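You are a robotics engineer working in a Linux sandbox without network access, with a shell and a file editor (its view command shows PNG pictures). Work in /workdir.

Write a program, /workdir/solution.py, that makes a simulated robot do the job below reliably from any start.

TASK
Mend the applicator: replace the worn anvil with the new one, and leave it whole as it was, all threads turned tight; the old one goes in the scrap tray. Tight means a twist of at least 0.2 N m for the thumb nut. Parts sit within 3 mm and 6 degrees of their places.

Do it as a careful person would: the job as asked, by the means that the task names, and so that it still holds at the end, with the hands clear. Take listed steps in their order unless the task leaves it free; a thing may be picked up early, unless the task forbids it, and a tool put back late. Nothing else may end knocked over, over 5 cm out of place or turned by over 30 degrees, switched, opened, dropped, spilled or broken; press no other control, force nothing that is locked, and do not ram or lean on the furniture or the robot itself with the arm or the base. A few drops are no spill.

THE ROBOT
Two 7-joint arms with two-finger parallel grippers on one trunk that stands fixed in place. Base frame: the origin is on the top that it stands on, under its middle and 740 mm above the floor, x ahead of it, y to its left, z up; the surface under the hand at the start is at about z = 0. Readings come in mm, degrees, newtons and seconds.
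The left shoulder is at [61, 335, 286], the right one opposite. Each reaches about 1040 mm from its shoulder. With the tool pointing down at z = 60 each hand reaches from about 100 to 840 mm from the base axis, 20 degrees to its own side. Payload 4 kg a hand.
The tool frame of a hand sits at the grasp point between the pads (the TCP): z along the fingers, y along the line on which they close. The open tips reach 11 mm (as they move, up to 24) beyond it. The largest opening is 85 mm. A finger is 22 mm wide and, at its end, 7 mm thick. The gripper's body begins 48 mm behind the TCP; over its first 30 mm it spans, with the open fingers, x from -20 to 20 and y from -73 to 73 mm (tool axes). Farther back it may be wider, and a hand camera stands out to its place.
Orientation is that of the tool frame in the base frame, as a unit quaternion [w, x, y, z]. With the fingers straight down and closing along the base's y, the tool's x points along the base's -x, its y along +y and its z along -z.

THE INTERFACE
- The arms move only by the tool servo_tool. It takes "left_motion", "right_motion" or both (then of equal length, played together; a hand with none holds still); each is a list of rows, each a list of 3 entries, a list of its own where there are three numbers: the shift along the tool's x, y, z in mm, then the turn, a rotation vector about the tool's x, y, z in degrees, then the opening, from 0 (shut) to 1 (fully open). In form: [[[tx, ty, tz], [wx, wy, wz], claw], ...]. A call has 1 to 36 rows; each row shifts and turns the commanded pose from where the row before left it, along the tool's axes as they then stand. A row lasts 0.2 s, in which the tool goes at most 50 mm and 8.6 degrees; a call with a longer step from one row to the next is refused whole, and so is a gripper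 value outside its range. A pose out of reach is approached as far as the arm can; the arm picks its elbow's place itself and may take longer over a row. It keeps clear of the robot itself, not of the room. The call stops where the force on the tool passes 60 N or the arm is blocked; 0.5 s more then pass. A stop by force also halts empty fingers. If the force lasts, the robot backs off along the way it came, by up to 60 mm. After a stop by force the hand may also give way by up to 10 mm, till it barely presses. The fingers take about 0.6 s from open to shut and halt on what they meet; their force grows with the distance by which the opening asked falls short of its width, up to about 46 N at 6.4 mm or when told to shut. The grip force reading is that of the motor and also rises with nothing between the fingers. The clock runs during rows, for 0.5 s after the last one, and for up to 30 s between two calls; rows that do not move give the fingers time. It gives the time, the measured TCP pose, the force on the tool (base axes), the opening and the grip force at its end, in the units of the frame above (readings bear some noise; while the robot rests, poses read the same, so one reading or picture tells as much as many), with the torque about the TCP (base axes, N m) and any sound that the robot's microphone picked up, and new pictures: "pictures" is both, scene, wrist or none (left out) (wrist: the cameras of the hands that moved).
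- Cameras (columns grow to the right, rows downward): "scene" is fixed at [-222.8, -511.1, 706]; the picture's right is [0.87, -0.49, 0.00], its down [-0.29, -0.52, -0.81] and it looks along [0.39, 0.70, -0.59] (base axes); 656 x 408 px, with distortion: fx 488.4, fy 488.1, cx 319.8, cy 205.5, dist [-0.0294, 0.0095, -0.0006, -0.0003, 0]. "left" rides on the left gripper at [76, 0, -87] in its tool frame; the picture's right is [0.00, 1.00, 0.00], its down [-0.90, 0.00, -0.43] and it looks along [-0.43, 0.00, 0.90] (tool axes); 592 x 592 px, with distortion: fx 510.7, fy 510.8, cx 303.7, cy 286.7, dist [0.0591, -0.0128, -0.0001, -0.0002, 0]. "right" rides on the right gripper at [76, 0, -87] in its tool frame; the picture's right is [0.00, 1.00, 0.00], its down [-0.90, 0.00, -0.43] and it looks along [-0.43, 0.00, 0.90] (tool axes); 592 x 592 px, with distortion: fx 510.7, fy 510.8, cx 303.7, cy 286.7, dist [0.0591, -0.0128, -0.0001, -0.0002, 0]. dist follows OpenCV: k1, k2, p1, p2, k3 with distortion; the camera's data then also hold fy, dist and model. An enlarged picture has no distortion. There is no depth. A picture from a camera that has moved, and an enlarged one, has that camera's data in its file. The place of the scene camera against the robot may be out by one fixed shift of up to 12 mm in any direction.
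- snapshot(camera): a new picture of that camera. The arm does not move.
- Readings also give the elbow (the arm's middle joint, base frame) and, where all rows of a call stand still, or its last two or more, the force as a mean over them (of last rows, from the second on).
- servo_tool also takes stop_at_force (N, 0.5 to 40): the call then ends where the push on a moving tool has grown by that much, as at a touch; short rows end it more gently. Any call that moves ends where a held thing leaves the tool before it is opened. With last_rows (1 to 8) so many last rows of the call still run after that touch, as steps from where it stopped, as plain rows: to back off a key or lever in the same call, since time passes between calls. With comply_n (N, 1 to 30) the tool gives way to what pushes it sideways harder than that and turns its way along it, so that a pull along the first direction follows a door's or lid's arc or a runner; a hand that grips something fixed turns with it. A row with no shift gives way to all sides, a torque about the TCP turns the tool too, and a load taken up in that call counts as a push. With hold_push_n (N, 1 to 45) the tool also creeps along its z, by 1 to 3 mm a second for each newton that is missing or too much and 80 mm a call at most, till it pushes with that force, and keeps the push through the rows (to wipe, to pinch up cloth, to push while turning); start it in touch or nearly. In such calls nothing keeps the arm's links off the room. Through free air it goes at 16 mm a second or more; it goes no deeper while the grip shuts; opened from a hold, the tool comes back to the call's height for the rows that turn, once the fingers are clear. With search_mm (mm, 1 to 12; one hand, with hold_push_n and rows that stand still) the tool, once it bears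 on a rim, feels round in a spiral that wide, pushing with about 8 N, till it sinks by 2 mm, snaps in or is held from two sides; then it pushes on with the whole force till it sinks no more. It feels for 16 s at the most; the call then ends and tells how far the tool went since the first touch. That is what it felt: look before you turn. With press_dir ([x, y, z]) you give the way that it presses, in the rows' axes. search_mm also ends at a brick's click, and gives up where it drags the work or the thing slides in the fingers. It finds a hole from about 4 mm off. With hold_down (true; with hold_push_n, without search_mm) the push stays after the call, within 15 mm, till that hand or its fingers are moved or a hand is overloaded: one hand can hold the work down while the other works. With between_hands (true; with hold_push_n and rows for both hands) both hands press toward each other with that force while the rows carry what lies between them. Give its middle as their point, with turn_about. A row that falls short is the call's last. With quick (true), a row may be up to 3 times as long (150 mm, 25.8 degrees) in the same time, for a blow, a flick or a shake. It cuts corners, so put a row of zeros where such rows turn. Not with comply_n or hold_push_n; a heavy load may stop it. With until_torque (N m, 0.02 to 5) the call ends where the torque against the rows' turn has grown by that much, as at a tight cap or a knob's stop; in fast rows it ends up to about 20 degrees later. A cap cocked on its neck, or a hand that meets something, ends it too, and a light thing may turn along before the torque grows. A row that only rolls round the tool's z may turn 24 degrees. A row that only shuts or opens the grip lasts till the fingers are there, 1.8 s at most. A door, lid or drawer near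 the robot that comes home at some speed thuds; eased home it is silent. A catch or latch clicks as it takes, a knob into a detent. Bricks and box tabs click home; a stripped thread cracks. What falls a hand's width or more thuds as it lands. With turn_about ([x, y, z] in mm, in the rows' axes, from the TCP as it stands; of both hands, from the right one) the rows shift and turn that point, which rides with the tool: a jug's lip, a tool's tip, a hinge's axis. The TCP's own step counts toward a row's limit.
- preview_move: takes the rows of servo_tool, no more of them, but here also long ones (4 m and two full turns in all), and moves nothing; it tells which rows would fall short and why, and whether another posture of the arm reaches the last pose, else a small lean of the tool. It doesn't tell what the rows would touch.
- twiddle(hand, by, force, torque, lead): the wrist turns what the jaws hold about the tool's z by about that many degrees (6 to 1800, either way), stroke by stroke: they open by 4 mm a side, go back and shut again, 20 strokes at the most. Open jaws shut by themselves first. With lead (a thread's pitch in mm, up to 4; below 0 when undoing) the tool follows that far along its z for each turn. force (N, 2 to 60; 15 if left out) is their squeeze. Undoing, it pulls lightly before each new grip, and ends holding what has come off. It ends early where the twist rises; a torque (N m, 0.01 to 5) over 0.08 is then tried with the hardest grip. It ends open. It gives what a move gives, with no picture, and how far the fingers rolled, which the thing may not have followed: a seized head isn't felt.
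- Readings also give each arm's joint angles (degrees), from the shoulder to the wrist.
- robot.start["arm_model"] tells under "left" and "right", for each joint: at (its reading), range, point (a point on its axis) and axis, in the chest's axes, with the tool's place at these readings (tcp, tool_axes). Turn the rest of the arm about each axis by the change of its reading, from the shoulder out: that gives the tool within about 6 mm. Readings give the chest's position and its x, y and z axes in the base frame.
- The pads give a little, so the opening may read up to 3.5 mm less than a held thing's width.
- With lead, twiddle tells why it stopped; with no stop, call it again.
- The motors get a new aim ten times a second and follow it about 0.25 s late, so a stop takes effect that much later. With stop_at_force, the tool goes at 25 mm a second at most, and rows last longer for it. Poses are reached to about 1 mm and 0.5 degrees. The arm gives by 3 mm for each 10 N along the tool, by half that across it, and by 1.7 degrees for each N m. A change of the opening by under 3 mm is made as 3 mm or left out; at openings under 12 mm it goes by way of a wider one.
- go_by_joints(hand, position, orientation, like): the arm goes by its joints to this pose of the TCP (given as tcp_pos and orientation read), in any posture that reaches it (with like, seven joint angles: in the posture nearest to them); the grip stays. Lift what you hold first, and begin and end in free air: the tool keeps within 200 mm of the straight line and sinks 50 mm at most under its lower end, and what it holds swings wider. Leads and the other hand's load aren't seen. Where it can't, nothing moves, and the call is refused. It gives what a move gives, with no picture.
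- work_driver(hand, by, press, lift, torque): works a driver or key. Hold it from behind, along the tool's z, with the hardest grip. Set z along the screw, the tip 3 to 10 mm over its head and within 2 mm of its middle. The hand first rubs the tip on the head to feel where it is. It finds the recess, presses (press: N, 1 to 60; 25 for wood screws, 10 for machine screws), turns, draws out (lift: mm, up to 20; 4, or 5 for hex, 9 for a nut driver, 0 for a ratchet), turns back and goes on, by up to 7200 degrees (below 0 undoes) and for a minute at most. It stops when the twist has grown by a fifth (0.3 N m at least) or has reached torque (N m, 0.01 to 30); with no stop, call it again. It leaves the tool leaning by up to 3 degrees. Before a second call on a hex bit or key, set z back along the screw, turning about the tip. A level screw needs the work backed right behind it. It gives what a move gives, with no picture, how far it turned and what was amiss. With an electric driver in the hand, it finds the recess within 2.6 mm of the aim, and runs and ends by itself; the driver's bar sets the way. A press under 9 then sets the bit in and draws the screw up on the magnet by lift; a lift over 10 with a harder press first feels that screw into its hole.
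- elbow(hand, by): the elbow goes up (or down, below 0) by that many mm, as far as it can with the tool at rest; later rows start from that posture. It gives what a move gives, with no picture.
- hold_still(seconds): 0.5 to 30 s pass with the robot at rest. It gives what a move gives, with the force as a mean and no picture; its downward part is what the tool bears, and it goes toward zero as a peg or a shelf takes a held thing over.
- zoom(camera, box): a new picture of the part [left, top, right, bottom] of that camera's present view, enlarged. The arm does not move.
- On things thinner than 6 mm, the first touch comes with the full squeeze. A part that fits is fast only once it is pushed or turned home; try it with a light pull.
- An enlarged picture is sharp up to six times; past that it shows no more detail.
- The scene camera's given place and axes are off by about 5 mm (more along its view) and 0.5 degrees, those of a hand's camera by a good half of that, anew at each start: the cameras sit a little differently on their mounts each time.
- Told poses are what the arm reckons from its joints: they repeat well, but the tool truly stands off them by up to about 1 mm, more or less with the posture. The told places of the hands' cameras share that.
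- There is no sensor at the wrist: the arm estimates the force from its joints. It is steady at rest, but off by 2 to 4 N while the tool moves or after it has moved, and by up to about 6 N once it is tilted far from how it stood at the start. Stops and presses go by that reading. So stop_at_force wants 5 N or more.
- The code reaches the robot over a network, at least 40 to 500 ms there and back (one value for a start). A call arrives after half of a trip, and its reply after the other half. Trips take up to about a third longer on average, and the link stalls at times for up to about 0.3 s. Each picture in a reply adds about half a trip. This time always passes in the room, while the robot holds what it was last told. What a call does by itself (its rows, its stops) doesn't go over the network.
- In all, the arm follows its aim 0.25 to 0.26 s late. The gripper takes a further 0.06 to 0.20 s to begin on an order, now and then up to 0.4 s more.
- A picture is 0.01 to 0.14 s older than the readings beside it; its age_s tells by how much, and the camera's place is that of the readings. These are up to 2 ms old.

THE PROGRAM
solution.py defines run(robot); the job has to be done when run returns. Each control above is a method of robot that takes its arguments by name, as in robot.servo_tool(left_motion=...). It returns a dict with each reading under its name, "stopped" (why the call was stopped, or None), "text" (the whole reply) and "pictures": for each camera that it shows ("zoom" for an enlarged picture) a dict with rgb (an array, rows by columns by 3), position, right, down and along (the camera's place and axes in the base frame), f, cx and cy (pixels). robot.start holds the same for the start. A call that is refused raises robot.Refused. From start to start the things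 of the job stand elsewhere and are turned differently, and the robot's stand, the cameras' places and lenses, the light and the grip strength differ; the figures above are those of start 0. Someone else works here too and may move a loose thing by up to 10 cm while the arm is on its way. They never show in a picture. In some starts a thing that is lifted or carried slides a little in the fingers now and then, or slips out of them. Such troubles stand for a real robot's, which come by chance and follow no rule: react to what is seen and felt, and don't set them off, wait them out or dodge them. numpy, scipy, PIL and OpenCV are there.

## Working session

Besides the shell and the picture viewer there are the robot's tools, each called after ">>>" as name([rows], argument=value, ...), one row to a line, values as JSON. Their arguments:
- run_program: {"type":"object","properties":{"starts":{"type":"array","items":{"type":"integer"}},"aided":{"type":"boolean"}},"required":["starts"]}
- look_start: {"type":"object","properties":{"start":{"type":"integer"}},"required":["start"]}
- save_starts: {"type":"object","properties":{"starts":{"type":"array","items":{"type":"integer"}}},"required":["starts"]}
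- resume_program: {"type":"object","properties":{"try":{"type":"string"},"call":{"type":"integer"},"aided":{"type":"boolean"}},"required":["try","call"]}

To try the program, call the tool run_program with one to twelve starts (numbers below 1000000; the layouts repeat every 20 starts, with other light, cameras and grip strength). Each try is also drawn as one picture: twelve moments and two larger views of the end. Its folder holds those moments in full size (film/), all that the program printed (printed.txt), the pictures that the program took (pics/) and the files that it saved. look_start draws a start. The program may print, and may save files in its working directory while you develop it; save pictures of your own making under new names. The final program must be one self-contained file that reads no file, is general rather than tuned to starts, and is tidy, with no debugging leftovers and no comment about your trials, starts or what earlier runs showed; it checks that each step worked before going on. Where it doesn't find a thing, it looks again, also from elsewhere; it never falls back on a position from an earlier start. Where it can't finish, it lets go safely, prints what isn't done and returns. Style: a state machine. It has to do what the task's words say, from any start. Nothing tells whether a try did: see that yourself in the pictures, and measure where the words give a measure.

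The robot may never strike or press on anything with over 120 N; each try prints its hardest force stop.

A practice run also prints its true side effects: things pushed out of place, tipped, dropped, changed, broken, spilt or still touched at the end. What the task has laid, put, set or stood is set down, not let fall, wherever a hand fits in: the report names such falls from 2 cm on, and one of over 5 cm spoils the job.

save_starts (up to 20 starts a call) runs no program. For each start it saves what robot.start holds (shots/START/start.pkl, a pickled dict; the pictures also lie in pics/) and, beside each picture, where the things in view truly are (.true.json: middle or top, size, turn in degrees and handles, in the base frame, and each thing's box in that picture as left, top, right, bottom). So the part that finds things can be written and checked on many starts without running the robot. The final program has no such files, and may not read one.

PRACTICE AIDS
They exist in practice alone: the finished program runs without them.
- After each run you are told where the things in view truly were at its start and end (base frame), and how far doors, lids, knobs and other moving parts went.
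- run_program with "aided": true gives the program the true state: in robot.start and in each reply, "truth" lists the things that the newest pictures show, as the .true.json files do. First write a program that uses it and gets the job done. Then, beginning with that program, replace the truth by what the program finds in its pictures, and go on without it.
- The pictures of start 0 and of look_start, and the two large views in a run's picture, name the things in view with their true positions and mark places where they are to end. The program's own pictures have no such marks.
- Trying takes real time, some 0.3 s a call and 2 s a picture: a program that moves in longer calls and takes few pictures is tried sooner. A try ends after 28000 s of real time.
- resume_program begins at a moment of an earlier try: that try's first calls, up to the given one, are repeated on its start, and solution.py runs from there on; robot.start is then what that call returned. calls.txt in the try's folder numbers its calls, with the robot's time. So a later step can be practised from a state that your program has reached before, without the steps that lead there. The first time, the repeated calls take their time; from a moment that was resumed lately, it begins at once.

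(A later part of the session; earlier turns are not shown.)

```bash
cd /workdir && cat src/50_arm.py
```

```text
# ---------------------------------------------------------------- the arm

SHOULDER = np.array([60.0, -330.0, 286.0])
DOWN = np.diag([-1.0, 1.0, -1.0])
WIDEST = 85.0


class Setback(Exception):
    """A step did not work out; the message says what was seen or felt."""


def downward(place, yaw):
    """The tool pointing down; at yaw 0 its camera is on the -x side."""
    return Pose(place, rotation("z", yaw) @ DOWN)


def wrist_of(pose):
    """The wrist's place, seen from the shoulder."""
    return pose.points([0, 0, -310]) - SHOULDER


def lean_of(pose):
    return angle_between(-UP, pose.R[:, 2])


def relaxed_yaw(pose):
    """The yaw at which the wrist is not wound either way."""
    return heading(wrist_of(pose)) - 180


def coordinates(pose):
    """Place, tilt and yaw of the tool, the yaw counted the way that the wrist can wind."""
    tilt = unit(np.cross(-UP, pose.R[:, 2])) * lean_of(pose)
    level = Rotation.from_rotvec(-tilt, degrees=True).as_matrix() @ pose.R @ DOWN
    relaxed = relaxed_yaw(pose)
    return np.r_[pose.p, tilt[:2], relaxed + wrapped(heading(level[:, 0]) - relaxed)]


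def glide(poses, step=45.0, turn=8.0):
    """Poses at even steps from the first of these through all the others."""
    steps = [poses[0]]
    for a, b in itertools.pairwise(map(coordinates, poses)):
        count = 1 + int(max(np.linalg.norm((b - a)[:3]) / step, np.linalg.norm((b - a)[3:]) / turn))
        for c in np.linspace(a, b, count + 1)[1:]:
            tilt = Rotation.from_rotvec([c[3], c[4], 0], degrees=True).as_matrix()
            steps.append(Pose(c[:3], tilt @ downward(c[:3], c[5]).R))
    return steps


def rows_through(poses, opening):
    return [[a.inverse().points(b.p).tolist(), a.turn_to(b).tolist(), opening / WIDEST]
            for a, b in itertools.pairwise(poses)]


def pose_in(reading, hand="right"):
    w, x, y, z = reading[hand + "_orientation"]
    return Pose(reading[hand + "_tcp_pos"], Rotation.from_quat([x, y, z, w]).as_matrix())


class Arm:
    """The right arm with its gripper and camera. `aim` is the pose that it was last sent to."""

    def __init__(self, robot):
        self.robot, self.reading = robot, robot.start
        self.aim, self.opening = pose_in(robot.start), WIDEST
        self.camera, self.lens = Camera(), robot.start["pictures"]["right"]
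        self.mounts = [self.aim.inverse() @ View(self.lens, self.camera).told]

    @property
    def mount(self):
        turns = Rotation.from_matrix([m.R for m in self.mounts])
        return Pose(np.mean([m.p for m in self.mounts], 0), turns.mean().as_matrix())

    @property
    def width(self):
        return self.reading["right_gripper_width"]

    def reaches(self, poses):
        """Whether the arm can go through these poses from where it stands."""
        rows = rows_through(glide([self.aim, *poses], 400, 45), self.opening)
        try:
            return "every row is in reach" in self.robot.preview_move(right_motion=rows)["text"]
        except self.robot.Refused:
            return False

    def send(self, rows, **stops):
        """Plays rows; gives the reason if they were stopped."""
        for first in range(0, len(rows), 36):
            self.reading = self.robot.servo_tool(right_motion=rows[first:first + 36], **stops)
            if self.reading["stopped"]:
                self.aim = pose_in(self.reading)
                return self.reading["stopped"]
            for shift, turn, _ in rows[first:first + 36]:
                self.aim = self.aim @ motion(np.r_[shift, turn])
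        distance, angle = self.aim.gap_to(pose_in(self.reading))
        if distance > 6 or angle > 4:
            self.aim = pose_in(self.reading)
            return f"the tool fell short by {distance:.0f} mm and {angle:.0f} degrees"
        return None

    def move(self, *poses, step=45.0):
        """Goes through the poses, in what should be free air."""
        stopped = self.send(rows_through(glide([self.aim, *poses, poses[-1]], step), self.opening))
        if stopped:
            raise Setback(stopped)

    def feel(self, pose, force, slack=2.0):
        """Goes slowly toward the pose till it bears on something; gives the mm that are left.

        The force reading may stop it in free air, so a stop counts only within `slack` of the
        pose, or where a second try gets no farther.
        """
        left = np.linalg.norm(pose.p - self.aim.p)
        for _ in range(6):
            stopped = self.send(rows_through(glide([self.aim, pose], 5), self.opening), stop_at_force=force)
            if stopped and "force" not in stopped and "fell short" not in stopped:
                raise Setback(stopped)
            before, left = left, np.linalg.norm(pose.p - pose_in(self.reading).p)
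            if left < slack or left > before - 0.7:
                break
        return left

    def wind(self, pose, opening):
        """Sets the jaws, then rolls the upright tool to the pose, which is near its axis.
        Gives the degrees that it turned."""
        self.opening, before = opening, coordinates(self.aim)[5]
        turn = float(coordinates(pose)[5] - before)
        count = int(abs(turn) / 13) + 1
        rows = rows_through([self.aim, self.aim, pose.rolled(turn)], opening)
        stopped = self.send(rows + [[[0, 0, 0], [0, 0, -turn / count], opening / WIDEST]] * count)
        if stopped and "left the tool" not in stopped:
            raise Setback(stopped)
        return abs(coordinates(self.aim)[5] - before)

    def twists_along(self, turn, count=8):
        """Rolls in small steps; gives the torque about the vertical, read at rest after each."""
        twists = []
        for _ in range(count):
            self.move(self.aim.spun(turn / count))
            twists.append(self.reading["right_wrist_torque"][2])
        return twists

    def lift_elbow(self):
        """Brings the elbow back up if it has drifted to the side, where it might meet the room."""
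        across = unit(np.cross(UP, wrist_of(self.aim)))
        if abs((self.reading["right_elbow"] - SHOULDER) @ across) > 110:
            self.reading = self.robot.elbow(hand="right", by=300)

    def grip(self, opening):
        self.opening = opening
        self.send(rows_through([self.aim, self.aim], opening))

    def look(self, point=None, half=None):
        """A picture of all that the camera sees, or of so many mm round a point."""
        size = self.lens["rgb"].shape[0] - 1
        middle, reach = np.full(2, size / 2), size / 2
        if point is not None:
            local = (self.aim @ self.mount @ self.camera.error).inverse().points(point)
            reach = np.clip(self.lens["f"] * half / local[2], size / 11, reach)
            middle = self.lens["f"] * local[:2] / local[2] + (self.lens["cx"], self.lens["cy"])
        middle = np.clip(middle, reach, size - reach)
        part = [int(v) for v in (*(middle - reach), *(middle + reach))]
        view = View(self.robot.zoom(camera="right", box=part)["pictures"]["zoom"], self.camera)
        self.mounts.append(pose_in(self.reading).inverse() @ view.told)
        self.aim = view.told @ self.mount.inverse()
        view.near_bodies = [Body(fingers_shape(round(self.width)), self.aim)]
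        return view

    def look_at_fingers(self):
        self.grip(26)
        view = self.look(self.aim.p, 33)
        self.grip(WIDEST)
        return view

    def stow_other_arm(self):
        """Swings the left arm out to its own side, clear of the work."""
        start = pose_in(self.robot.start, "left")
        rise = rows_through(glide([start, start.raised(120)]), WIDEST)
        stopped = self.robot.servo_tool(left_motion=rise)["stopped"]
        x, y, z, w = Rotation.from_matrix(downward((0, 0, 0), 30).R).as_quat().tolist()
        stopped = stopped or self.robot.go_by_joints(
            hand="left", position=[60, 850, 395], orientation=[w, x, y, z],
            like=[-90, 30, 0, 50, 0, 100, -120])["stopped"]
        if stopped:
            raise Setback(f"the left arm did not get out of the way: {stopped}")
```

```bash
cd /workdir && cat src/70_cell.py
```

```text
# ---------------------------------------------------------------- what the robot knows of the bench

LOOKOUTS = [downward(place, yaw) for place, yaw in (
    ((230, 230, 340), 0), ((210, 50, 340), -90), ((380, -100, 340), -90), ((200, 170, 340), -175),
    ((130, 90, 340), -215), ((120, 20, 340), -20), ((190, 230, 340), -110), ((250, -20, 340), -150))]
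HUBS = [(170, 60), (250, 20), (200, 160)]

# How far a thing may be off what is known of it: in mm along, and degrees about, three axes.
ON_BENCH = (3, 3, 0.4, 0.05, 0.05, 5)
IN_NEST = (1, 1, 0.5, 0.05, 0.05, 0.5)
IN_SEAT = (0.7, 0.7, 0.4, 0.2, 0.2, 1)
OVER_SEAT = (1, 1, 5, 3, 3, 2)
IN_HAND = (0.8, 0.3, 0.5, 0.2, 0.5, 0.8)
SLID = (4, 0.3, 4, 0.3, 6, 1.5)
FALLEN = (2, 2, 3, 7, 7, 7)


class Cell:
    """The things on the bench, and the ways of looking at them and moving among them."""

    def __init__(self, arm):
        self.arm, self.parts, self.held, self.hold = arm, {}, None, None
        self.fixtures, self.ground, self.frame, self.nest, self.tray = [TRUNK], None, None, None, None

    def bodies(self, *without):
        """Everything known that is not in the hand."""
        return [body for body in (*self.fixtures, *self.parts.values())
                if body is not self.held and body not in without]

    def seated(self):
        return [part for part in self.parts.values() if part.where == "seat"]

    def off_seat(self, part):
        """The part's pose, seen from its seat."""
        return (self.frame.pose @ part.seat).inverse() @ part.pose

    def holds(self):
        return self.held is not None and abs(self.arm.width - self.held.kind.width) < 3

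    # Seeing

    def look(self, point=None, half=None):
        view = self.arm.look(point, half)
        if self.held:
            self.held.pose = self.arm.aim @ self.hold
            view.near_bodies.append(Body(self.held.shape, self.held.pose))
        return view

    def look_at(self, body, margin=12):
        if body is self.held:
            body.pose = self.arm.aim @ self.hold
        return self.look(body.middle, body.shape.radius + margin)

    def sees(self, view, body, *spreads, axes=Pose()):
        """Fits the body to the picture; says whether it is there. If not, its pose is kept.
        A wider spread, given second, counts only where it fits clearly better."""
        others, needed, found = self.bodies(body), 0.25, None
        for spread in spreads:
            trial = Body(body.shape, body.pose)
            support = fit([view], trial, others, spread, axes)
            if support > needed and (body is self.held or agreement([view], trial, others) > 0.3):
                needed, found = support + 0.05, trial.pose
            else:
                needed = max(needed, 0.35)
        body.pose = found or body.pose
        return found is not None

    def sees_frame(self, view):
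        """Fits the frame to the picture, and with it all that sits in it."""
        seated, inward = self.seated(), self.frame.pose.inverse()
        whole = Body(Shape(*FRAME.solids, *(solid.moved(inward @ part.pose)
                                            for part in seated for solid in part.shape.solids)), self.nest.pose)
        if fit([view], whole, self.bodies(self.frame, *seated), IN_NEST) < 0.2:
            return False
        for body in (self.frame, *seated):
            body.pose = whole.pose @ inward @ body.pose
        return True

    def sees_held(self, view):
        """Fits the held part to the picture, and notes how it lies in the hand."""
        view.near_bodies.pop()
        found = self.holds() and self.sees(view, self.held, IN_HAND, SLID, axes=self.arm.aim)
        self.hold = self.arm.aim.inverse() @ self.held.pose
        view.near_bodies.append(Body(self.held.shape, self.held.pose))
        return found

    def sees_in_place(self, part):
        """Takes a close picture; says whether the part is about where it is thought to be."""
        if part.where != "seat":
            return self.sees(self.look_at(part), part, ON_BENCH)
        view = self.look_at(part, 45)
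        return self.sees_frame(view) and self.sees(view, part, IN_SEAT, OVER_SEAT)

    # Moving

    def route(self, goal, then=(), load=None):
        """Poses that lead up, across and down to the goal, clear of everything; or None.

        The arm must be able to go on through `then`. `load` is points that ride with the tool.
        """
        room, points = Room(self.bodies()), hand_points(round(self.arm.opening))
        if self.held:
            load = self.hold.points(self.held.shape.outline)
        points = points if load is None else np.vstack([points, load])
        room.allow(self.arm.aim.raised(max(0, 290 - self.arm.aim.points(points)[:, 2].min())).points(points))
        refusals = 0
        for spare, level, hub in itertools.product((10, 0), (80, 120, 165, 220, 290), (None, *HUBS)):
            across = [pose.raised(max(0, level - pose.points(points)[:, 2].min())) for pose in (self.arm.aim, goal)]
            if hub:
                across[1:1] = [Pose((*hub, pose.p[2]), pose.R) for pose in across]
            if room.clears(glide(across, 15, 6), points, spare):
                if self.arm.reaches([*across, goal, *then]):
                    return [*across, across[-1], goal]
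                refusals += 1
                if refusals == 5:
                    break
        return None

    def go_to(self, goal):
        """Goes there if there is a clear way; says whether there was."""
        route = self.route(goal)
        if route:
            self.arm.move(*route)
            self.arm.lift_elbow()
        return bool(route)

    def travel(self, goal):
        if not self.go_to(goal):
            raise Setback("no clear way leads to the next pose")

    # Planning

    def room_for(self, part, at_seat):
        """The room for handling a part. At its seat its grasps are known to clear the applicator,
        and the new anvil is not handled till the frame is bare."""
        ignored = self.seated() if at_seat or part.name == "new anvil" else []
        return Room(self.bodies(part, *ignored, self.frame if at_seat else None))

    def places(self, part, destination, rest):
        """Poses of a part at a destination, the best first."""
        if destination == "seat":
            return [self.frame.pose @ part.seat]
        if destination == "tray":
            return tray_places(self.tray)
        free = self.ground.bare & ~Room(self.bodies(part)).footprints()
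        return parking_places(part, rest, free, {self.tray, self.parts["new anvil"]} - {part})

    def leaves_room(self, part, place, rest, room):
        """Whether, with a part parked there, both it and the new anvil can still be taken."""
        kind, anvil = part.kind, self.parts["new anvil"]
        if anvil is not part and anvil.where == "bench" and anvil.grasp:
            if not Room([Body(part.shape, place)]).admits(anvil.pose @ anvil.grasp, WIDEST / 2):
                return False
        onward = kind.turning_grasps(rest) or kind.grasps[:2]
        return any(room.admits(place @ grasp, kind.opening, 4, 125) for grasp in onward)

    def place_for(self, part, grasp, destination, rest, spare=0.0):
        """A pose of the part, so resting, to which this grasp can bring it; or None."""
        if destination == "bench" and lean_of(rest @ grasp) > STEEPEST:
            return None
        room, opening = self.room_for(part, destination == "seat"), part.kind.opening
        load = grasp.inverse().points(part.shape.outline)
        fitting = (place @ grasp for place in itertools.islice(self.places(part, destination, rest), 5000)
                   if room.admits(place @ grasp, opening, spare, 125)
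                   and room.clears([place.raised(z) @ grasp for z in (25, 50, 75)], hand_points(opening))
                   and (destination != "bench" or self.leaves_room(part, place, rest, room)))
        refused = []
        for tool in fitting:
            if all(distance > 60 or angle > 25 for distance, angle in map(tool.gap_to, refused)):
                if self.route(tool.raised(40), [tool, tool @ HOVER], load):
                    return tool @ grasp.inverse()
                refused.append(tool)
                if len(refused) == 8:
                    break
        return None

    def plan(self, part, destination):
        """Sets the part's grasp for a move, and gives its destination: the one asked for, or the
        bench if no grasp suits both ends and it has to be righted or taken from a better place."""
        kind, at_seat = part.kind, part.where == "seat"
        room, poses = self.room_for(part, at_seat), [part.pose] if at_seat else part.alike(part.pose)
        moves = [(destination, kind.rests[0], kind.grasps)]
        moves += [("bench", rest, kind.grasps if at_seat else kind.pinches) for rest in kind.rests]
        for spare, (goal, rest, grasps) in itertools.product((0, -4.5), moves):
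            holds = [(pose, grasp) for grasp in grasps for pose in poses
                     if max(lean_of(pose @ grasp), lean_of(rest @ grasp)) < STEEPEST]
            holds.sort(key=lambda hold: round(max(lean_of(hold[0] @ hold[1]), lean_of(rest @ hold[1])) / 5
                                              + max(0, winding_of(hold[0] @ hold[1]) - 120) / 25))
            fitting = (hold for hold in holds if room.admits(hold[0] @ hold[1], kind.opening, spare))
            for pose, grasp in itertools.islice(fitting, 12):
                if (self.route(pose @ grasp @ HOVER, [pose @ grasp])
                        and self.place_for(part, grasp, goal, rest, 0 if goal == "seat" else 4 + spare)):
                    part.pose, part.grasp = pose, grasp
                    return goal
        raise Setback(f"no grasp of the {part.name} has room")

    # Searching

    def open_up(self):
        """Gets the empty fingers out of the picture."""
        if not self.held and self.arm.opening < WIDEST:
            self.arm.grip(WIDEST)

    def lookouts(self):
        """Goes from one high viewpoint to the next, and yields a picture from each."""
        for pose in sorted(LOOKOUTS[:4], key=lambda pose: self.arm.aim.gap_to(pose)[1]) + LOOKOUTS[4:]:
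            if self.go_to(pose):
                self.open_up()
                yield self.look()

    def views_round(self, target, half=None):
        """Yields pictures of so many mm round a point, from up to three sides."""
        relaxed, known = relaxed_yaw(downward(target, 0)), self.bodies()
        sides, room = ((-85, -105, -60), (0, -25, 25), (100, 75, 125)), Room(known)
        for windings in sides[::-1] if coordinates(self.arm.aim)[5] > relaxed else sides:
            for lean, distance, winding in itertools.product((0, -20, 15), (290, 400), windings):
                tool = downward((0, 0, 0), relaxed + winding) @ Pose(R=rotation("y", lean))
                tool = tool.shifted(target - (tool @ self.arm.mount).points((0, 0, distance)))
                eye = (tool @ self.arm.mount).p
                if (in_easy_reach(tool) and room.clears([tool], hand_points(WIDEST))
                        and trace(known, eye, unit([target - eye]))[0] > distance - 100 and self.go_to(tool)):
                    self.open_up()
                    yield self.look(target, half) if half else self.look()
                    break

    def examine(self, body, near, rests, period, tilts=(), guesses=()):
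        """Looks for a body near a point: at the guessed poses, in its rests, or else at any of the tilts."""
        views, known = list(self.views_round(near, 2.5 * body.shape.radius + 15)), self.bodies(body)
        lattice, found = Lattice(views, body.shape, near, known, self.ground), []

        def try_poses(poses, spread, handicap=0.0):
            for trial in (Body(body.shape, pose) for pose in poses):
                merit = fit(views, trial, known, spread) - handicap
                if merit > 0.27 and agreement(views, trial, known) > 0.3:
                    found.append((merit, trial.pose))

        if views:
            resting = lattice.likely_poses(spins_of([rest.R for rest in rests], period), 5, resting=True)
            try_poses(guesses, OVER_SEAT)
            try_poses(resting, ON_BENCH)
            if tilts and len(views) > 1 and all(merit < 0.55 for merit, _ in found):
                leaning = lattice.likely_poses(spins_of(tilts, period), 8, resting=False)
                try_poses(resting[:2] + leaning, FALLEN, handicap=0.08)
        if found:
            body.pose = max(found, key=lambda entry: entry[0])[1]
        return bool(found)

    def find(self, body, rests, period, tilts=(), near=None):
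        """Searches the bench for a body, first round a point if one is given; says whether it is found."""
        first = [] if near is None else itertools.islice(self.views_round(near), 1)
        tried = []
        for view in itertools.chain(first, self.lookouts()):
            for odds, pose, _ in candidates([view], body.shape, rests, period, self.bodies(body), self.ground):
                point = pose.points(body.shape.middle)
                if odds > 0.25 and all(np.linalg.norm(point - other) > 1.5 * body.shape.radius for other in tried):
                    tried.append(point)
                    if self.examine(body, point, rests, period, tilts):
                        return True
        return False

    def find_tray(self, near=None):
        if not self.find(self.tray, [Pose()], 180, near=near):
            raise Setback("the scrap tray is not to be seen")

    def find_part(self, part, near=None):
        """Finds a part that has fallen or been moved, and notes where it now is."""
        kind, seat = part.kind, self.frame.pose @ part.seat
        ways = kind.rests, kind.period, kind.tilts()
        by_seat = near is not None and np.linalg.norm((near - seat.p)[:2]) < 40
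        if not (by_seat and self.examine(part, seat.points(part.shape.middle), *ways, [seat, seat.raised(7)])
                or self.find(part, *ways, near)):
            raise Setback(f"the {part.name} is not to be found")
        part.pose = min(part.alike(part.pose), key=lambda pose: seat.gap_to(pose)[1])
        off, in_tray = self.off_seat(part), self.tray.pose.inverse().points(part.middle)
        if np.hypot(*off.p[:2]) < 4 and part.pose.p[2] < kind.mouth - 1 and seat.gap_to(part.pose)[1] < 15:
            part.where = "seat"
        elif part.name == "worn anvil" and np.all(np.abs(in_tray) < (45, 60, 35)):
            part.where = "tray"
        else:
            part.where = "bench"

    def survey(self):
        """Finds the leaflet, the applicator and the bare bench, and calibrates the camera."""
        views = []
        for view in self.lookouts():
            views.append(view)
            if len(views) < 4:
                continue
            self.arm.camera.balance(views)
            self.ground, leaflet = Ground(views), find_leaflet(views)
            self.fixtures = [TRUNK, leaflet] if leaflet else [TRUNK]
            found = candidates(views, APPLICATOR, [Pose()], 360, self.fixtures, self.ground)
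            if leaflet and found and found[0][0] > 1:
                break
        else:
            raise Setback("the applicator or its leaflet is not to be seen")
        _, pose, view = found[0]
        applicator = Body(APPLICATOR, pose)
        fit([view], applicator, self.fixtures, (4, 4, 2, 0.05, 0.05, 4))
        finger_views = [self.arm.look_at_fingers()]
        views = list(self.views_round(applicator.pose.points((0, 0, 55)), 110))
        finger_views.append(self.arm.look_at_fingers())
        if len(views) < 2 or calibrate(views, applicator, finger_views) < 0.35 or abs(applicator.pose.p[2]) > 3:
            raise Setback("the camera could not be calibrated on the applicator")
        self.frame, self.nest = Body(FRAME, applicator.pose), Body(NEST, applicator.pose)
        self.fixtures += [self.frame, self.nest]
        for name in KINDS.keys() - {"new anvil"}:
            self.parts[name] = part = Part(name, Pose(), "seat")
            part.pose = self.frame.pose @ part.seat
```

```bash
cd /workdir && cat src/30_shapes.py src/60_planning.py
```

```text
# ---------------------------------------------------------------- shapes, in mm

def plate_shape(thickness, window, top, side):
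    z = (0, thickness)
    eyes = [disc(13.1, z, top, (0, y), side=side, holes=[disc(4.5, z, at=(0, y))]) for y in (-54, 54)]
    return Shape(box(about(16), about(47.1), z, top, side=side, holes=[box(*map(about, window), z)]), *eyes)


def anvil_shape(top, side, band):
    post = about(6.75)
    roof = Solid(rectangle(post, post, 35.6), rectangle(about(5.85), about(2), 43), top, side)
    return Shape(box(about(8), about(12), (0, 11.3), top, side=side),
                 box(post, post, (11.3, 31.3), side),
                 box(about(6.95), about(6.95), (31.3, 35.6), band), roof, spacing=1)


def tip_reach(opening):
    """How far the finger tips stand beyond the tool's origin."""
    return 24.3 - 13.3 * (max(opening - 10, 0) / 75) ** 2.3


@functools.cache
def fingers_shape(opening):
    """The fingers as the hand camera sees them."""
    tip, solids = tip_reach(opening) - 4.45, []
    for side in (-1, 1):
        def out(inner, outer):
            return sorted((side * (opening / 2 + inner), side * (opening / 2 + outer)))
        pad = (tip - 33.7, tip)
        solids += [box(about(11), out(0, 1.5), pad, "dark"), box(about(11), out(1.5, 6.5), pad),
                   box(about(8), out(6.5, 16), (tip - 38, tip - 1), "dark", exact=False),
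                   Solid(rectangle(about(18), out(-4, 55), tip - 80),
                         rectangle(about(13), out(3, 23), tip - 35), "dark", exact=False)]
    return Shape(*solids, spacing=1)


@functools.cache
def hand_points(opening):
    """Points all over the fingers, gripper, camera and wrist, for finding room."""
    tip, half = tip_reach(opening), opening / 2
    solids = [Solid(rectangle(about(13), about(max(66, half + 31)), -68),
                    rectangle(about(13), about(half + 32), tip - 49), "any"),
              box(about(20), about(half + 22), (-80, tip - 42)), disc(38, (-135, -76)),
              box((40, 100), about(48), (-120, -72)), disc(48, (-340, -135))]
    for side in (-1, 1):
        solids += [box(about(11), sorted((side * half, side * (half + 7))), (tip - 38, tip)),
                   box(about(9), sorted((side * half, side * (half + 16))), (tip - 38, tip - 6))]
    return np.vstack([solid.outline(10 if solid.radius < 60 else 25) for solid in solids])


FRAME = Shape(
    box(about(54.7), about(79.6), (8, 24.1), "green"),
    box((-38.1, -5.9), about(70.1), (24.1, 40), "steel", side="any",
        holes=[box(about(9.4, -22), about(13.4), (28, 40))]),
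    box((6.6, 49.2), about(24.3), (24.1, 98.2), "green", holes=[box(about(12.7, 27.9), about(15.7), (40, 98.2))]),
    *(disc(3.8, (40, 71.2), "steel", (-22, y), side="any") for y in (-54, 54)),
    *(disc(3.85, (24.1, 24.8), "steel", (x, y), side="any") for x in (-46.1, 46.1) for y in (-70.2, 70.2)),
    box((15, 40.3), (-48.6, -24.3), (48, 72.5), "dark", exact=False),
    box(about(8, 28), (-68, -48.6), (52, 68), exact=False))
NEST = Shape(
    box(about(82), about(114), (0, 8), "steel", side="any", exact=False),
    *(box(sorted((i * a, i * 64)), sorted((j * b, j * 89)), (8, 20), exact=False)
      for i in (-1, 1) for j in (-1, 1) for a, b in ((56, 48), (24, 81))))
KEEPER = plate_shape(10, (8, 8.5), "dark", "dark")
GUIDE = plate_shape(8, (9.75, 11.5), "brass", "any")
NEW_ANVIL = anvil_shape("steel", "any", "green")
WORN_ANVIL = anvil_shape("brown", "brown", "red")
BORE = [disc(4.3, (0, 21.4))]
NUT = Shape(disc(7.4, (0, 9.7), "brass", holes=BORE), disc(12.8, (9.7, 20.55), "dark", holes=BORE),
            disc(12.8, (20.55, 21.4), "dark", taper=0.5, holes=BORE), spacing=1)
RAM = Shape(
    box(about(10), about(13), (3.5, 54), "steel", side="any"),
    Solid(rectangle(about(8), about(11), 0), rectangle(about(10), about(13), 3.5), "any", exact=False),
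    box((-58, 16), about(15), (54, 63), "steel", side="any"),
    box((-54, -46), about(8.4), (29.6, 54), "dark", exact=False),
    disc(18, (64.4, 72.8), "brass", (-12, 0)),
    disc(8.9, (72.8, 92), "steel", (-12, 0), side="any"))
WELL = [box(about(47), about(62), (6, 40))]
TRAY = Shape(box(about(50), about(65), (0, 40), "crate", holes=WELL),
             box(about(61), about(76), (34, 35.5), "crate", holes=WELL), spacing=3)
LEAFLET = Shape(Solid(rectangle((0, 193), about(210), 0), rectangle((140, 150), about(210), 265),
                      "any", exact=False), berth=15)
TRUNK = Body(Shape(
    disc(47, (0, 70), exact=False), box((-100, 71), about(27.5), (86, 105), exact=False),
    Solid(rectangle(about(22), about(22), 115), rectangle(about(22, -200), about(22), 700), "any", exact=False),
    *(disc(50, (0, 400), at=(60, y), exact=False) for y in (-330, 330)), berth=3), Pose())

# Where each part sits in the frame, whose x runs from the anvil to the tower.
SEATS = {"anvil": Pose((-22, 0, 28)), "keeper": Pose((-22, 0, 40)), "guide": Pose((-22, 0, 50)),
         "far nut": Pose((-22, 54, 58)), "near nut": Pose((-22, -54, 58)), "ram": Pose((28, 0, 46))}
APPLICATOR = Shape(*FRAME.solids, *(
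    solid.moved(SEATS[seat]) for seat, shape in
    (("keeper", KEEPER), ("guide", GUIDE), ("far nut", NUT), ("near nut", NUT), ("ram", RAM))
    for solid in shape.solids), spacing=2)
# ---------------------------------------------------------------- parts, grasps and room

PITCH = 1.25
THREAD = 7.9  # how far a nut rises before it comes off
STEEPEST = 62  # the most that the tool may lean
HOVER = Pose((0, 0, -45))
YARD = np.array([370.0, -170.0])  # where the arm has most room to put things down


@dataclasses.dataclass
class Kind:
    """How one sort of part is handled. Grasps are poses of the tool in the part's frame."""

    shape: Shape
    width: float  # where the pads hold it
    opening: float  # of the jaws on their way in
    period: int  # degrees after which it looks the same
    mouth: float  # height in the frame at which it comes free of its seat
    rests: list  # how it can lie on the bench: first as it is parked, last the farthest from that
    grasps: list  # those that have room at its seat
    pinches: list  # those for picking it up wherever it has fallen

    def tilts(self):
        """Orientations all round, apart from the spin, in which it may lean on something."""
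        tilts = [rest.R for rest in self.rests]
        for pitch in np.arange(20, 180 if len(tilts) > 1 else 91, 23):
            count = int(np.ceil(self.period / 25 * np.sin(np.radians(pitch))))
            tilts += [rotation("y", pitch) @ rotation("z", self.period * k / count) for k in range(count)]
        return tilts

    def turning_grasps(self, rest):
        """The pinches that can turn it from this rest to one nearer to the parked one."""
        better = self.rests[:self.rests.index(rest)]
        return [grasp for grasp in self.pinches if better and lean_of(rest @ grasp) < 50
                and any(lean_of(other @ grasp) < 50 for other in better)]


def rests_of(shape, *tilts):
    turns = [rotation(axis, degrees) for axis, degrees in tilts]
    return [Pose(-np.min(shape.corners @ turn[2]) * UP, turn) for turn in turns]


def grasps_at(points, distances, yaws, leans=(0,)):
    """Grasps that aim at a point of the part, with the tool's origin some distance short of it."""
    return [Pose(point, rotation("z", yaw) @ rotation("y", lean)) @ downward(distance * UP, 0)
            for distance, point, yaw, lean in itertools.product(distances, points, yaws, leans)]


def anvil_kind(shape):
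    grasps = [grasp for lean in (0, 15, 22, 30) for yaw, sign in ((0, -1), (180, 1))
              for grasp in grasps_at([(0, 0, 29)], [16], [yaw], [sign * lean])]
    return Kind(shape, 13.8, 30, 180, 40, rests_of(shape, ("y", 0), ("y", 92.5), ("x", 101.5)), grasps,
                grasps_at([(0, 0, 26)], (18, 22, 26), (0, 90), range(-105, 106, 15)))


def plate_kind(shape):
    return Kind(shape, 32, 39, 180, 71.2, [Pose()], grasps_at([(0, -41, 4)], [21.7], [-90]),
                grasps_at([(0, y, 4) for y in (0, -20, 20, -41, 41)], (21.7, 25), [-90], range(-30, 31, 15)))


NUT_KIND = Kind(NUT, 25.6, 33, 15, 71.2, rests_of(NUT, ("y", 0), ("y", 90), ("y", 180)),
                grasps_at([(0, 0, 15)], [18], (-150, -180, -120, -210)),
                grasps_at([(0, 0, 15)], (18, 21), (0, 180), range(-180, 180, 15)))
RAM_KIND = Kind(RAM, 17.8, 38, 360, 98.2, rests_of(RAM, ("y", -31), ("x", 85), ("x", -85), ("y", 84)),
                grasps_at([(-12, 0, 85)], [13], (-90, -270)),
                grasps_at([(-12, 0, 85)], [19], range(0, 360, 15), range(-90, 91, 15)))
KINDS = {"worn anvil": anvil_kind(WORN_ANVIL), "new anvil": anvil_kind(NEW_ANVIL),
         "keeper": plate_kind(KEEPER), "guide": plate_kind(GUIDE),
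         "far nut": NUT_KIND, "near nut": NUT_KIND, "ram": RAM_KIND}


class Part(Body):
    """A part of the applicator. `where` is "seat", "bench", "hand" or "tray"; a part on its seat
    is `home` once it is known to be fully down, and tight if it is a nut."""

    def __init__(self, name, pose, where):
        self.name, self.kind, self.where, self.home = name, KINDS[name], where, where == "seat"
        self.seat, self.grasp = SEATS["anvil" if "anvil" in name else name], None
        super().__init__(self.kind.shape, pose)

    def alike(self, pose):
        """The poses that look the same as this one."""
        return [pose.rolled(turn) for turn in range(0, 360, self.kind.period)]

    def stands(self):
        """Whether it rests on the bench as a parked part does."""
        rest = self.kind.rests[0]
        return angle_between(self.pose.R[2], rest.R[2]) < 5 and abs(self.pose.p[2] - rest.p[2]) < 3


def winding_of(tool):
    return abs(coordinates(tool)[5] - relaxed_yaw(tool))


def in_easy_reach(tool, winding=158, spare=0.0):
    """Whether the arm is not folded, stretched or swung out, nor its wrist bent or wound too far."""
    wrist = wrist_of(tool)
    return (np.hypot(*wrist[:2]) > 268 + 2 * max(spare, 0) and np.linalg.norm(wrist) < 715 - 8 * spare
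            and 2 + spare < heading(wrist) < 120 and lean_of(tool) < STEEPEST and winding_of(tool) < winding)


class Room:
    """The free space among some bodies, above the bench."""

    def __init__(self, bodies):
        self.solids = [solid.moved(body.pose) for body in bodies for solid in body.shape.solids]
        self.berths = np.array([body.shape.berth for body in bodies for _ in body.shape.solids])
        self.limits = np.inf
        self.bounds = np.array([(s.corners.min(0), s.corners.max(0)) for s in self.solids])

    def allow(self, points):
        """Makes do with less distance from whatever is already that near to these points."""
        self.limits = np.array([solid.distance(points).min() - 1 for solid in self.solids])

    def clears(self, poses, points, spare=0.0):
        """Whether points that ride with the tool keep their distance at each of its poses."""
        berths = np.minimum(np.maximum(self.berths + spare, 1), self.limits)
        for pose in poses:
            placed = pose.points(points)
            gaps = np.maximum(self.bounds[:, 0] - placed.max(0), placed.min(0) - self.bounds[:, 1])
            if placed[:, 2].min() < 0 or any(self.solids[k].distance(placed).min() < berths[k]
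                                             for k in np.flatnonzero(gaps.max(1) < berths)):
                return False
        return True

    def admits(self, tool, opening, spare=0.0, winding=158):
        """Whether the open hand can come down to this pose, the last part along its fingers."""
        path = [tool @ Pose(HOVER.p * share) for share in (0, 0.33, 0.67, 1)]
        return in_easy_reach(tool, winding, spare) and self.clears(
            path + [path[-1].raised(rise) for rise in (25, 50)], hand_points(opening), spare)

    def footprints(self):
        """The cells of the map that have something on them or over them."""
        taken = np.zeros(GRID_SIZE, np.uint8)
        for solid in self.solids:
            cv2.fillConvexPoly(taken, cv2.convexHull(np.int32(cells_of(solid.corners)[::-1]).T.copy()), 1)
        return taken > 0


def parking_places(part, rest, free, shunned):
    """Poses on the free cells of the map, the best first: near the yard, with room round them,
    and apart from the shunned bodies, to which the hand has yet to go."""
    slack = cv2.distanceTransform(np.uint8(free), cv2.DIST_L2, 5) * CELL
    spots = np.argwhere(slack[::5, ::5] > 15) * 5 * CELL + GRID_CORNER
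    places = []
    for yaw in range(-180, 180, 15):
        turned = Pose(R=rotation("z", yaw)) @ rest
        turned = turned.shifted(-turned.points(part.shape.middle) * [1, 1, 0])
        outline = turned.points(part.shape.outline)
        points = spots[:, None] + outline[::3, :2]
        room = slack[cells_of(points)].min(1)
        cost = np.linalg.norm(spots - YARD, axis=1) + 0.4 * abs(yaw) + 8 * np.maximum(0, 35 - room)
        for body in shunned:
            gap = np.linalg.norm(points - body.middle[:2], axis=2).min(1) - body.shape.radius
            cost += 10 * np.maximum(0, 20 + outline[:, 2].max() / 2 - gap)
        places += [(cost[k], turned, spots[k]) for k in np.flatnonzero(room >= 10)]
    return (turned.shifted([*spot, 0]) for _, turned, spot in sorted(places, key=lambda place: place[0]))


def tray_places(tray):
    """Poses of an anvil on the tray's floor, those nearest to its middle first."""
    spots = sorted(itertools.product((0, -10, 10, -20, 20), (0, -12, 12, -24, 24, -35, 35)),
                   key=np.linalg.norm)
    return [tray.pose @ Pose((*spot, 6), rotation("z", yaw)) for spot in spots for yaw in range(0, 360, 15)]
```

```bash
cd /workdir && cat dev/sm.py dev/lg.sh dev/dbg.py dev/spy.py dev/mkres.py dev/x_torque.py; ls runs/020_start42 | head -50
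```

```text
"""compact summary of a batch: python dev/sm.py 020"""
import sys,glob,re,collections
for d in sorted(glob.glob(f'/workdir/runs/{sys.argv[1]}_*')):
    L=open(d+'/log.txt').read().split('\n'); seq=[]; tz=[]; el=0; ins=collections.Counter(); st=''; texts=set(); nut=[]
    for i,l in enumerate(L):
        if l.startswith('== '):
            w=l.split(); st=w[1]; name=l.split(' ->')[0].split(' ',2)[2]; dest=l.split('-> ')[1].split()[0]; call=re.search(r'call (\d+)',l)[1]
            if st=='approach': seq.append(''.join(x[0] for x in name.split())+'>'+dest[0])
            if st=='choose' and 'nut' in name and dest=='seat' and 'TRUE' in L[i+1]: nut.append(L[i+1].split(']')[1].split()[0])
            if st=='search': seq.append('S')
            if st=='tighten': tz.append(0)
        if l.startswith('!!'): seq.append(f'!{st}@{call}')
        if st=='insert' and 'stop_at_force' in l: ins[name]+=1
        if st=='tighten' and ' servo1 ' in l and ' w 3' in l: tz[-1]+=1
        m=re.search(r" e \[([^\]]*)\]",l)
        if m and st!='prepare': el=min(el,int(m[1].split()[1]))
        if 'TEXT' in l and 'out of reach' not in l and not l.split('TEXT')[1].strip().startswith(('stops so','hardest')): texts.add(l.split('TEXT')[1].strip()[:60])
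    print(d.split('_')[-1],' '.join(seq),'| tight strokes',tz,'nut yaw',nut,'ins',[f'{k}:{v}' for k,v in ins.items() if v>1],'elbow',el,list(texts),re.findall(r'real (\d+)',' '.join(L))[-1]+'s')
#!/bin/bash
# lg.sh run [from-pattern] [n lines]
sed -E 's/stopped in row ([0-9]+) \(right hand\): /R\1 /; s/the force on the tool changed by as much as was asked/TOUCH/; s/ +/ /g; s/\[ /[/g; s/ \]/]/g; s/\{.stop_at_force.: ([0-9.]+)\}/f\1/; s/-0\.0([],])/0\1/g; s/ e \[[^]]*\]//' /workdir/runs/$1/log.txt | { if [ -n "$2" ]; then sed -n "/$2/,\$p"; else cat; fi; } | head -${3:-60} | cut -c1-${W:-190}
# ---- dev only: tracing
TRUTH = {'worn anvil': 'worn anvil', 'new anvil': 'new anvil', 'keeper': 'anvil keeper', 'guide': 'terminal guide', 'far nut': 'thumb nut', 'near nut': 'thumb nut', 'ram': 'applicator ram'}
SHAPES = {id(v): k for k, v in globals().items() if isinstance(v, Shape)}
def pstr(P):
    return f'{P.p} yaw {heading(P.R[:, 0]):.2f} tilt {np.degrees(P.R[:2, 2])}'
_fit, _agreement = fit, agreement
def fit(views, body, others, spread, axes=Pose()):
    before = body.pose; s = _fit(views, body, others, spread, axes)
    d = Pose(before.points(body.shape.middle), axes.R).inverse().points(body.middle); r = axes.R.T @ before.R @ before.turn_to(body.pose)
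    log(f'    fit {SHAPES.get(id(body.shape), "?")} sup {s:.2f} moved {np.round(d, 2).tolist()} {np.round(r, 2).tolist()} ->', pstr(body.pose))
    return s
def agreement(views, body, others):
    a = _agreement(views, body, others); log(f'    agree {a:.2f}'); return a
def dump(job, name):
    c, a = job.cell, job.arm; P = lambda p: None if p is None else (p.p, p.R)
    d = dict(state=name, call=job.robot.n, parts={n: (P(p.pose), p.where, P(p.grasp)) for n, p in c.parts.items()}, held=c.held and c.held.name, hold=P(c.hold),
             fixtures=[(SHAPES.get(id(b.shape)), P(b.pose)) for b in c.fixtures[1:]], bare=c.ground and np.packbits(c.ground.bare), bench=c.ground and np.packbits(c.ground.bench),
             error=P(a.camera.error), gain=a.camera.gain, mount=P(a.mount), aim=P(a.aim), opening=a.opening, lens={k: v for k, v in a.lens.items() if k != 'rgb'},
             more={n: dict(home=p.home) for n, p in c.parts.items()}, part=job.part and job.part.name, destination=job.destination, goal=P(job.goal))
    pickle.dump(d, open(f's{job.robot.n:04d}_{name}.pkl', 'wb'))
def traced(name, f):
    def state(job, *a):
        log(f'== {name} {job.part and job.part.name} -> {job.destination} (call {job.robot.n}, real {time.time() - job.robot.t0:.0f})')
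        if job.part:
            T = [t for t in job.robot.truth if t['name'] == TRUTH[job.part.name] and 'centre' in t]
            if T:
                t = min(T, key=lambda t: np.linalg.norm(t['centre'] - job.part.middle)); log('   TRUE', t['centre'], (t['yaw'] + 270) % 360 - 180, t['tilt'], 'mine', job.part.middle)
        dump(job, name)
        try: return f(job, *a)
        except Setback as e:
            log('!! SETBACK', name, e); raise
    state.__name__ = name; return state
for _n in STATES:
    if hasattr(Job, _n): setattr(Job, _n, traced(_n, getattr(Job, _n)))
def run(robot):
    if 'RESUME' in globals():
        import base64
        d = pickle.loads(base64.b64decode(RESUME)); robot.start.setdefault('pictures', {})['right'] = {**d['lens'], 'rgb': np.zeros((592, 592, 3))}
        if 'right_tcp_pos' not in robot.start: robot.start.update({k: v for k, v in robot.hold_still(seconds=0.5).items() if k != 'pictures'})
    job = Job(Spy(robot))
    if 'RESUME' in globals(): resume(job)
    else: job.run()
def resume(job):
    import base64
    d = pickle.loads(base64.b64decode(RESUME)); c, a = job.cell, job.arm; P = lambda t: None if t is None else Pose(*t)
    job.robot.n = d['call']; a.camera.error, a.camera.gain, a.mounts, a.aim, a.opening = P(d['error']), d['gain'], [P(d['mount'])] * 20, P(d['aim']), d['opening']
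    a.lens = {**d['lens'], 'rgb': np.zeros((592, 592, 3))}
    c.fixtures = [TRUNK] + [Body(globals()[n], P(p)) for n, p in d['fixtures']]
    for b in c.fixtures:
        if b.shape is FRAME: c.frame = b
        if b.shape is TRAY: c.tray = b
        if b.shape is NEST: c.nest = b
    for n, (p, w, g) in d['parts'].items(): c.parts[n] = Part(n, P(p), w); c.parts[n].grasp = P(g)
    for n, more in d.get('more', {}).items(): c.parts[n].__dict__.update(more)
    c.held = d['held'] and c.parts[d['held']]; c.hold = P(d['hold'])
    g = c.ground = Ground([]); n = GRID_SIZE.prod(); g.bare = np.unpackbits(d['bare'])[:n].reshape(GRID_SIZE) > 0; g.bench = np.unpackbits(d['bench'])[:n].reshape(GRID_SIZE)
    job.part, job.destination, job.goal = d['part'] and c.parts[d['part']], d['destination'], P(d['goal'])
    job.prepare = getattr(job, d['state']); job.run()
# ---- dev only: logging wrapper
import pickle, time
np.set_printoptions(suppress=True, precision=1, linewidth=200)
def log(*a):
    with open('log.txt', 'a') as f: print(*a, file=f)
class Spy:
    def __init__(s, robot):
        s.r = robot; s.start = robot.start; s.Refused = robot.Refused; s.n = 0; s.truth = robot.start.get('truth', []); s.t0 = time.time(); s.width = robot.start['right_gripper_width']
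    def __getattr__(s, name):
        def call(**kw):
            s.n += 1
            try: r = getattr(s.r, name)(**kw)
            except s.Refused as e:
                log(f'  #{s.n} {name} REFUSED {e}'); raise
            if name == 'preview_move':
                if 'every row' not in r['text']: log(f'  #{s.n} preview', r['text'][:200].replace('\n', ' '))
            elif name in ('zoom', 'snapshot'):
                s.truth = r.get('truth', []); p = dict(r['pictures'].get('zoom') or r['pictures'][kw['camera']]); rgb = p.pop('rgb')
                s.pic = s.n
                pickle.dump({'pic': p, 'jpg': cv2.imencode('.jpg', rgb[..., ::-1], [cv2.IMWRITE_JPEG_QUALITY, 97])[1], 'truth': s.truth, 'width': s.width}, open(f'v{s.n:04d}.pkl', 'wb'))
                log(f'  #{s.n} zoom', kw.get('box'))
            else:
                h = 'left' if 'left_motion' in kw or kw.get('hand') == 'left' else 'right'
                s.width = r['right_gripper_width']; c = coordinates(pose_in(r, h)); extra = {k: v for k, v in kw.items() if 'motion' not in k and k != 'hand'}
                log(f'  #{s.n} t{r["time"]:.0f} {name[:5]}{len(kw.get(h + "_motion", []))} {extra or ""}', c, 'F', np.array(r[h + '_wrist_force']), 'Tz %.2f' % r[h + '_wrist_torque'][2], 'w', r[h + '_gripper_width'], r[h + '_finger_force'],
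                    'j', np.round(r[h + '_joint angles']).astype(int), 'e', np.round(r[h + '_elbow']).astype(int), r['stopped'] or '')
                more = [l for l in r['text'].split('\n') if not l.startswith(('stopped in', 'left_', 'right_', 'time', 'chest', 'right joints', 'left joints', 'truth'))]
                if more: log('     TEXT', ' | '.join(more)[:300])
            return r
        return call
STATES = 'prepare survey choose plan approach take unscrew lift carry set_down insert screw_on tighten release recover search inspect finish give_up'.split()
import sys,base64,glob; sys.path.insert(0,'/workdir/dev')
from lib import source
run,pat=sys.argv[1:3]; f=sorted(glob.glob(f'/workdir/runs/{run}/s{pat}*.pkl'))[0]; print(f)
open('/workdir/solution.py','w').write(source()+f'\nRESUME={base64.b64encode(open(f,"rb").read())!r}\n'+''.join('\n\n'+open(f'/workdir/dev/{n}.py').read() for n in ['spy','dbg']+sys.argv[3:]))
def experiment(job):
    arm, cell, part = job.arm, job.cell, job.part
    axis = job.nut_axis(0)
    def truth():
        cell.look(arm.aim.p, 30)
        t = min((t for t in job.robot.truth if t['name'] == 'thumb nut'), key=lambda t: np.linalg.norm(np.array(t['centre'][:2]) - axis.p[:2]))
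        return (t['yaw'] + 270) % 360 - 180
    def tw(**kw):
        t0 = arm.reading['time']; y0 = coordinates(pose_in(arm.reading))[5]
        r = arm.reading = job.robot.twiddle(hand='right', **kw); arm.aim = pose_in(r)
        print(kw, f'{r["time"] - t0:.0f}s yaw {y0:.0f}>{coordinates(arm.aim)[5]:.0f} z{arm.aim.p[2]:.1f} w', arm.width, 'stopped:', r['stopped'], [l for l in r['text'].split('\n') if not l.startswith(('stopped', 'left_', 'right_', 'time', 'chest', 'right joints', 'left joints', 'truth'))], 'nut', truth())
    def loosen(by):
        arm.wind(axis.spun(0), 33); arm.wind(axis.spun(by), 0); arm.grip(33); arm.wind(axis.spun(40), 33)
    loosen(20); print('nut', truth())
    for T in (0.1, 0.2, 0.25, 0.3, 0.4, 0.6):
        arm.wind(axis.spun(40), 33); tw(by=40, force=15, torque=T, lead=1.25)
    loosen(70); print('nut', truth())
    for T in (0.3, 0.3, 0.3):
        arm.wind(axis.spun(40), 33); tw(by=30, force=46, torque=T, lead=1.25)
    for T in (0.2, 0.3, 0.4):
        loosen(50); n = truth(); arm.grip(0); b = arm.twist
        r = arm.wind(axis.spun(-60), 0, step=2, until_torque=T); print('until', T, 'from', n, r, b, arm.twist, 'nut', truth()); arm.grip(33)
Job.unscrew = experiment
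calls.txt
film
film.png
log.txt
pics
printed.txt
s0000_prepare.pkl
s0003_survey.pkl
s0060_choose.pkl
s0060_plan.pkl
s0062_approach.pkl
s0065_take.pkl
s0067_lift.pkl
s0070_carry.pkl
s0073_set_down.pkl
s0076_release.pkl
s0079_choose.pkl
s0079_plan.pkl
s0081_approach.pkl
s0084_take.pkl
s0086_unscrew.pkl
s0113_lift.pkl
s0116_carry.pkl
s0119_set_down.pkl
s0122_release.pkl
s0125_choose.pkl
s0125_plan.pkl
s0127_approach.pkl
s0130_take.pkl
s0132_unscrew.pkl
s0175_lift.pkl
s0178_carry.pkl
s0181_set_down.pkl
s0184_release.pkl
s0187_choose.pkl
s0187_plan.pkl
s0189_approach.pkl
s0192_take.pkl
s0194_lift.pkl
s0197_carry.pkl
s0200_set_down.pkl
s0203_release.pkl
s0206_choose.pkl
s0206_plan.pkl
s0208_approach.pkl
s0211_take.pkl
s0213_lift.pkl
s0216_carry.pkl
s0219_set_down.pkl
s0222_release.pkl
```

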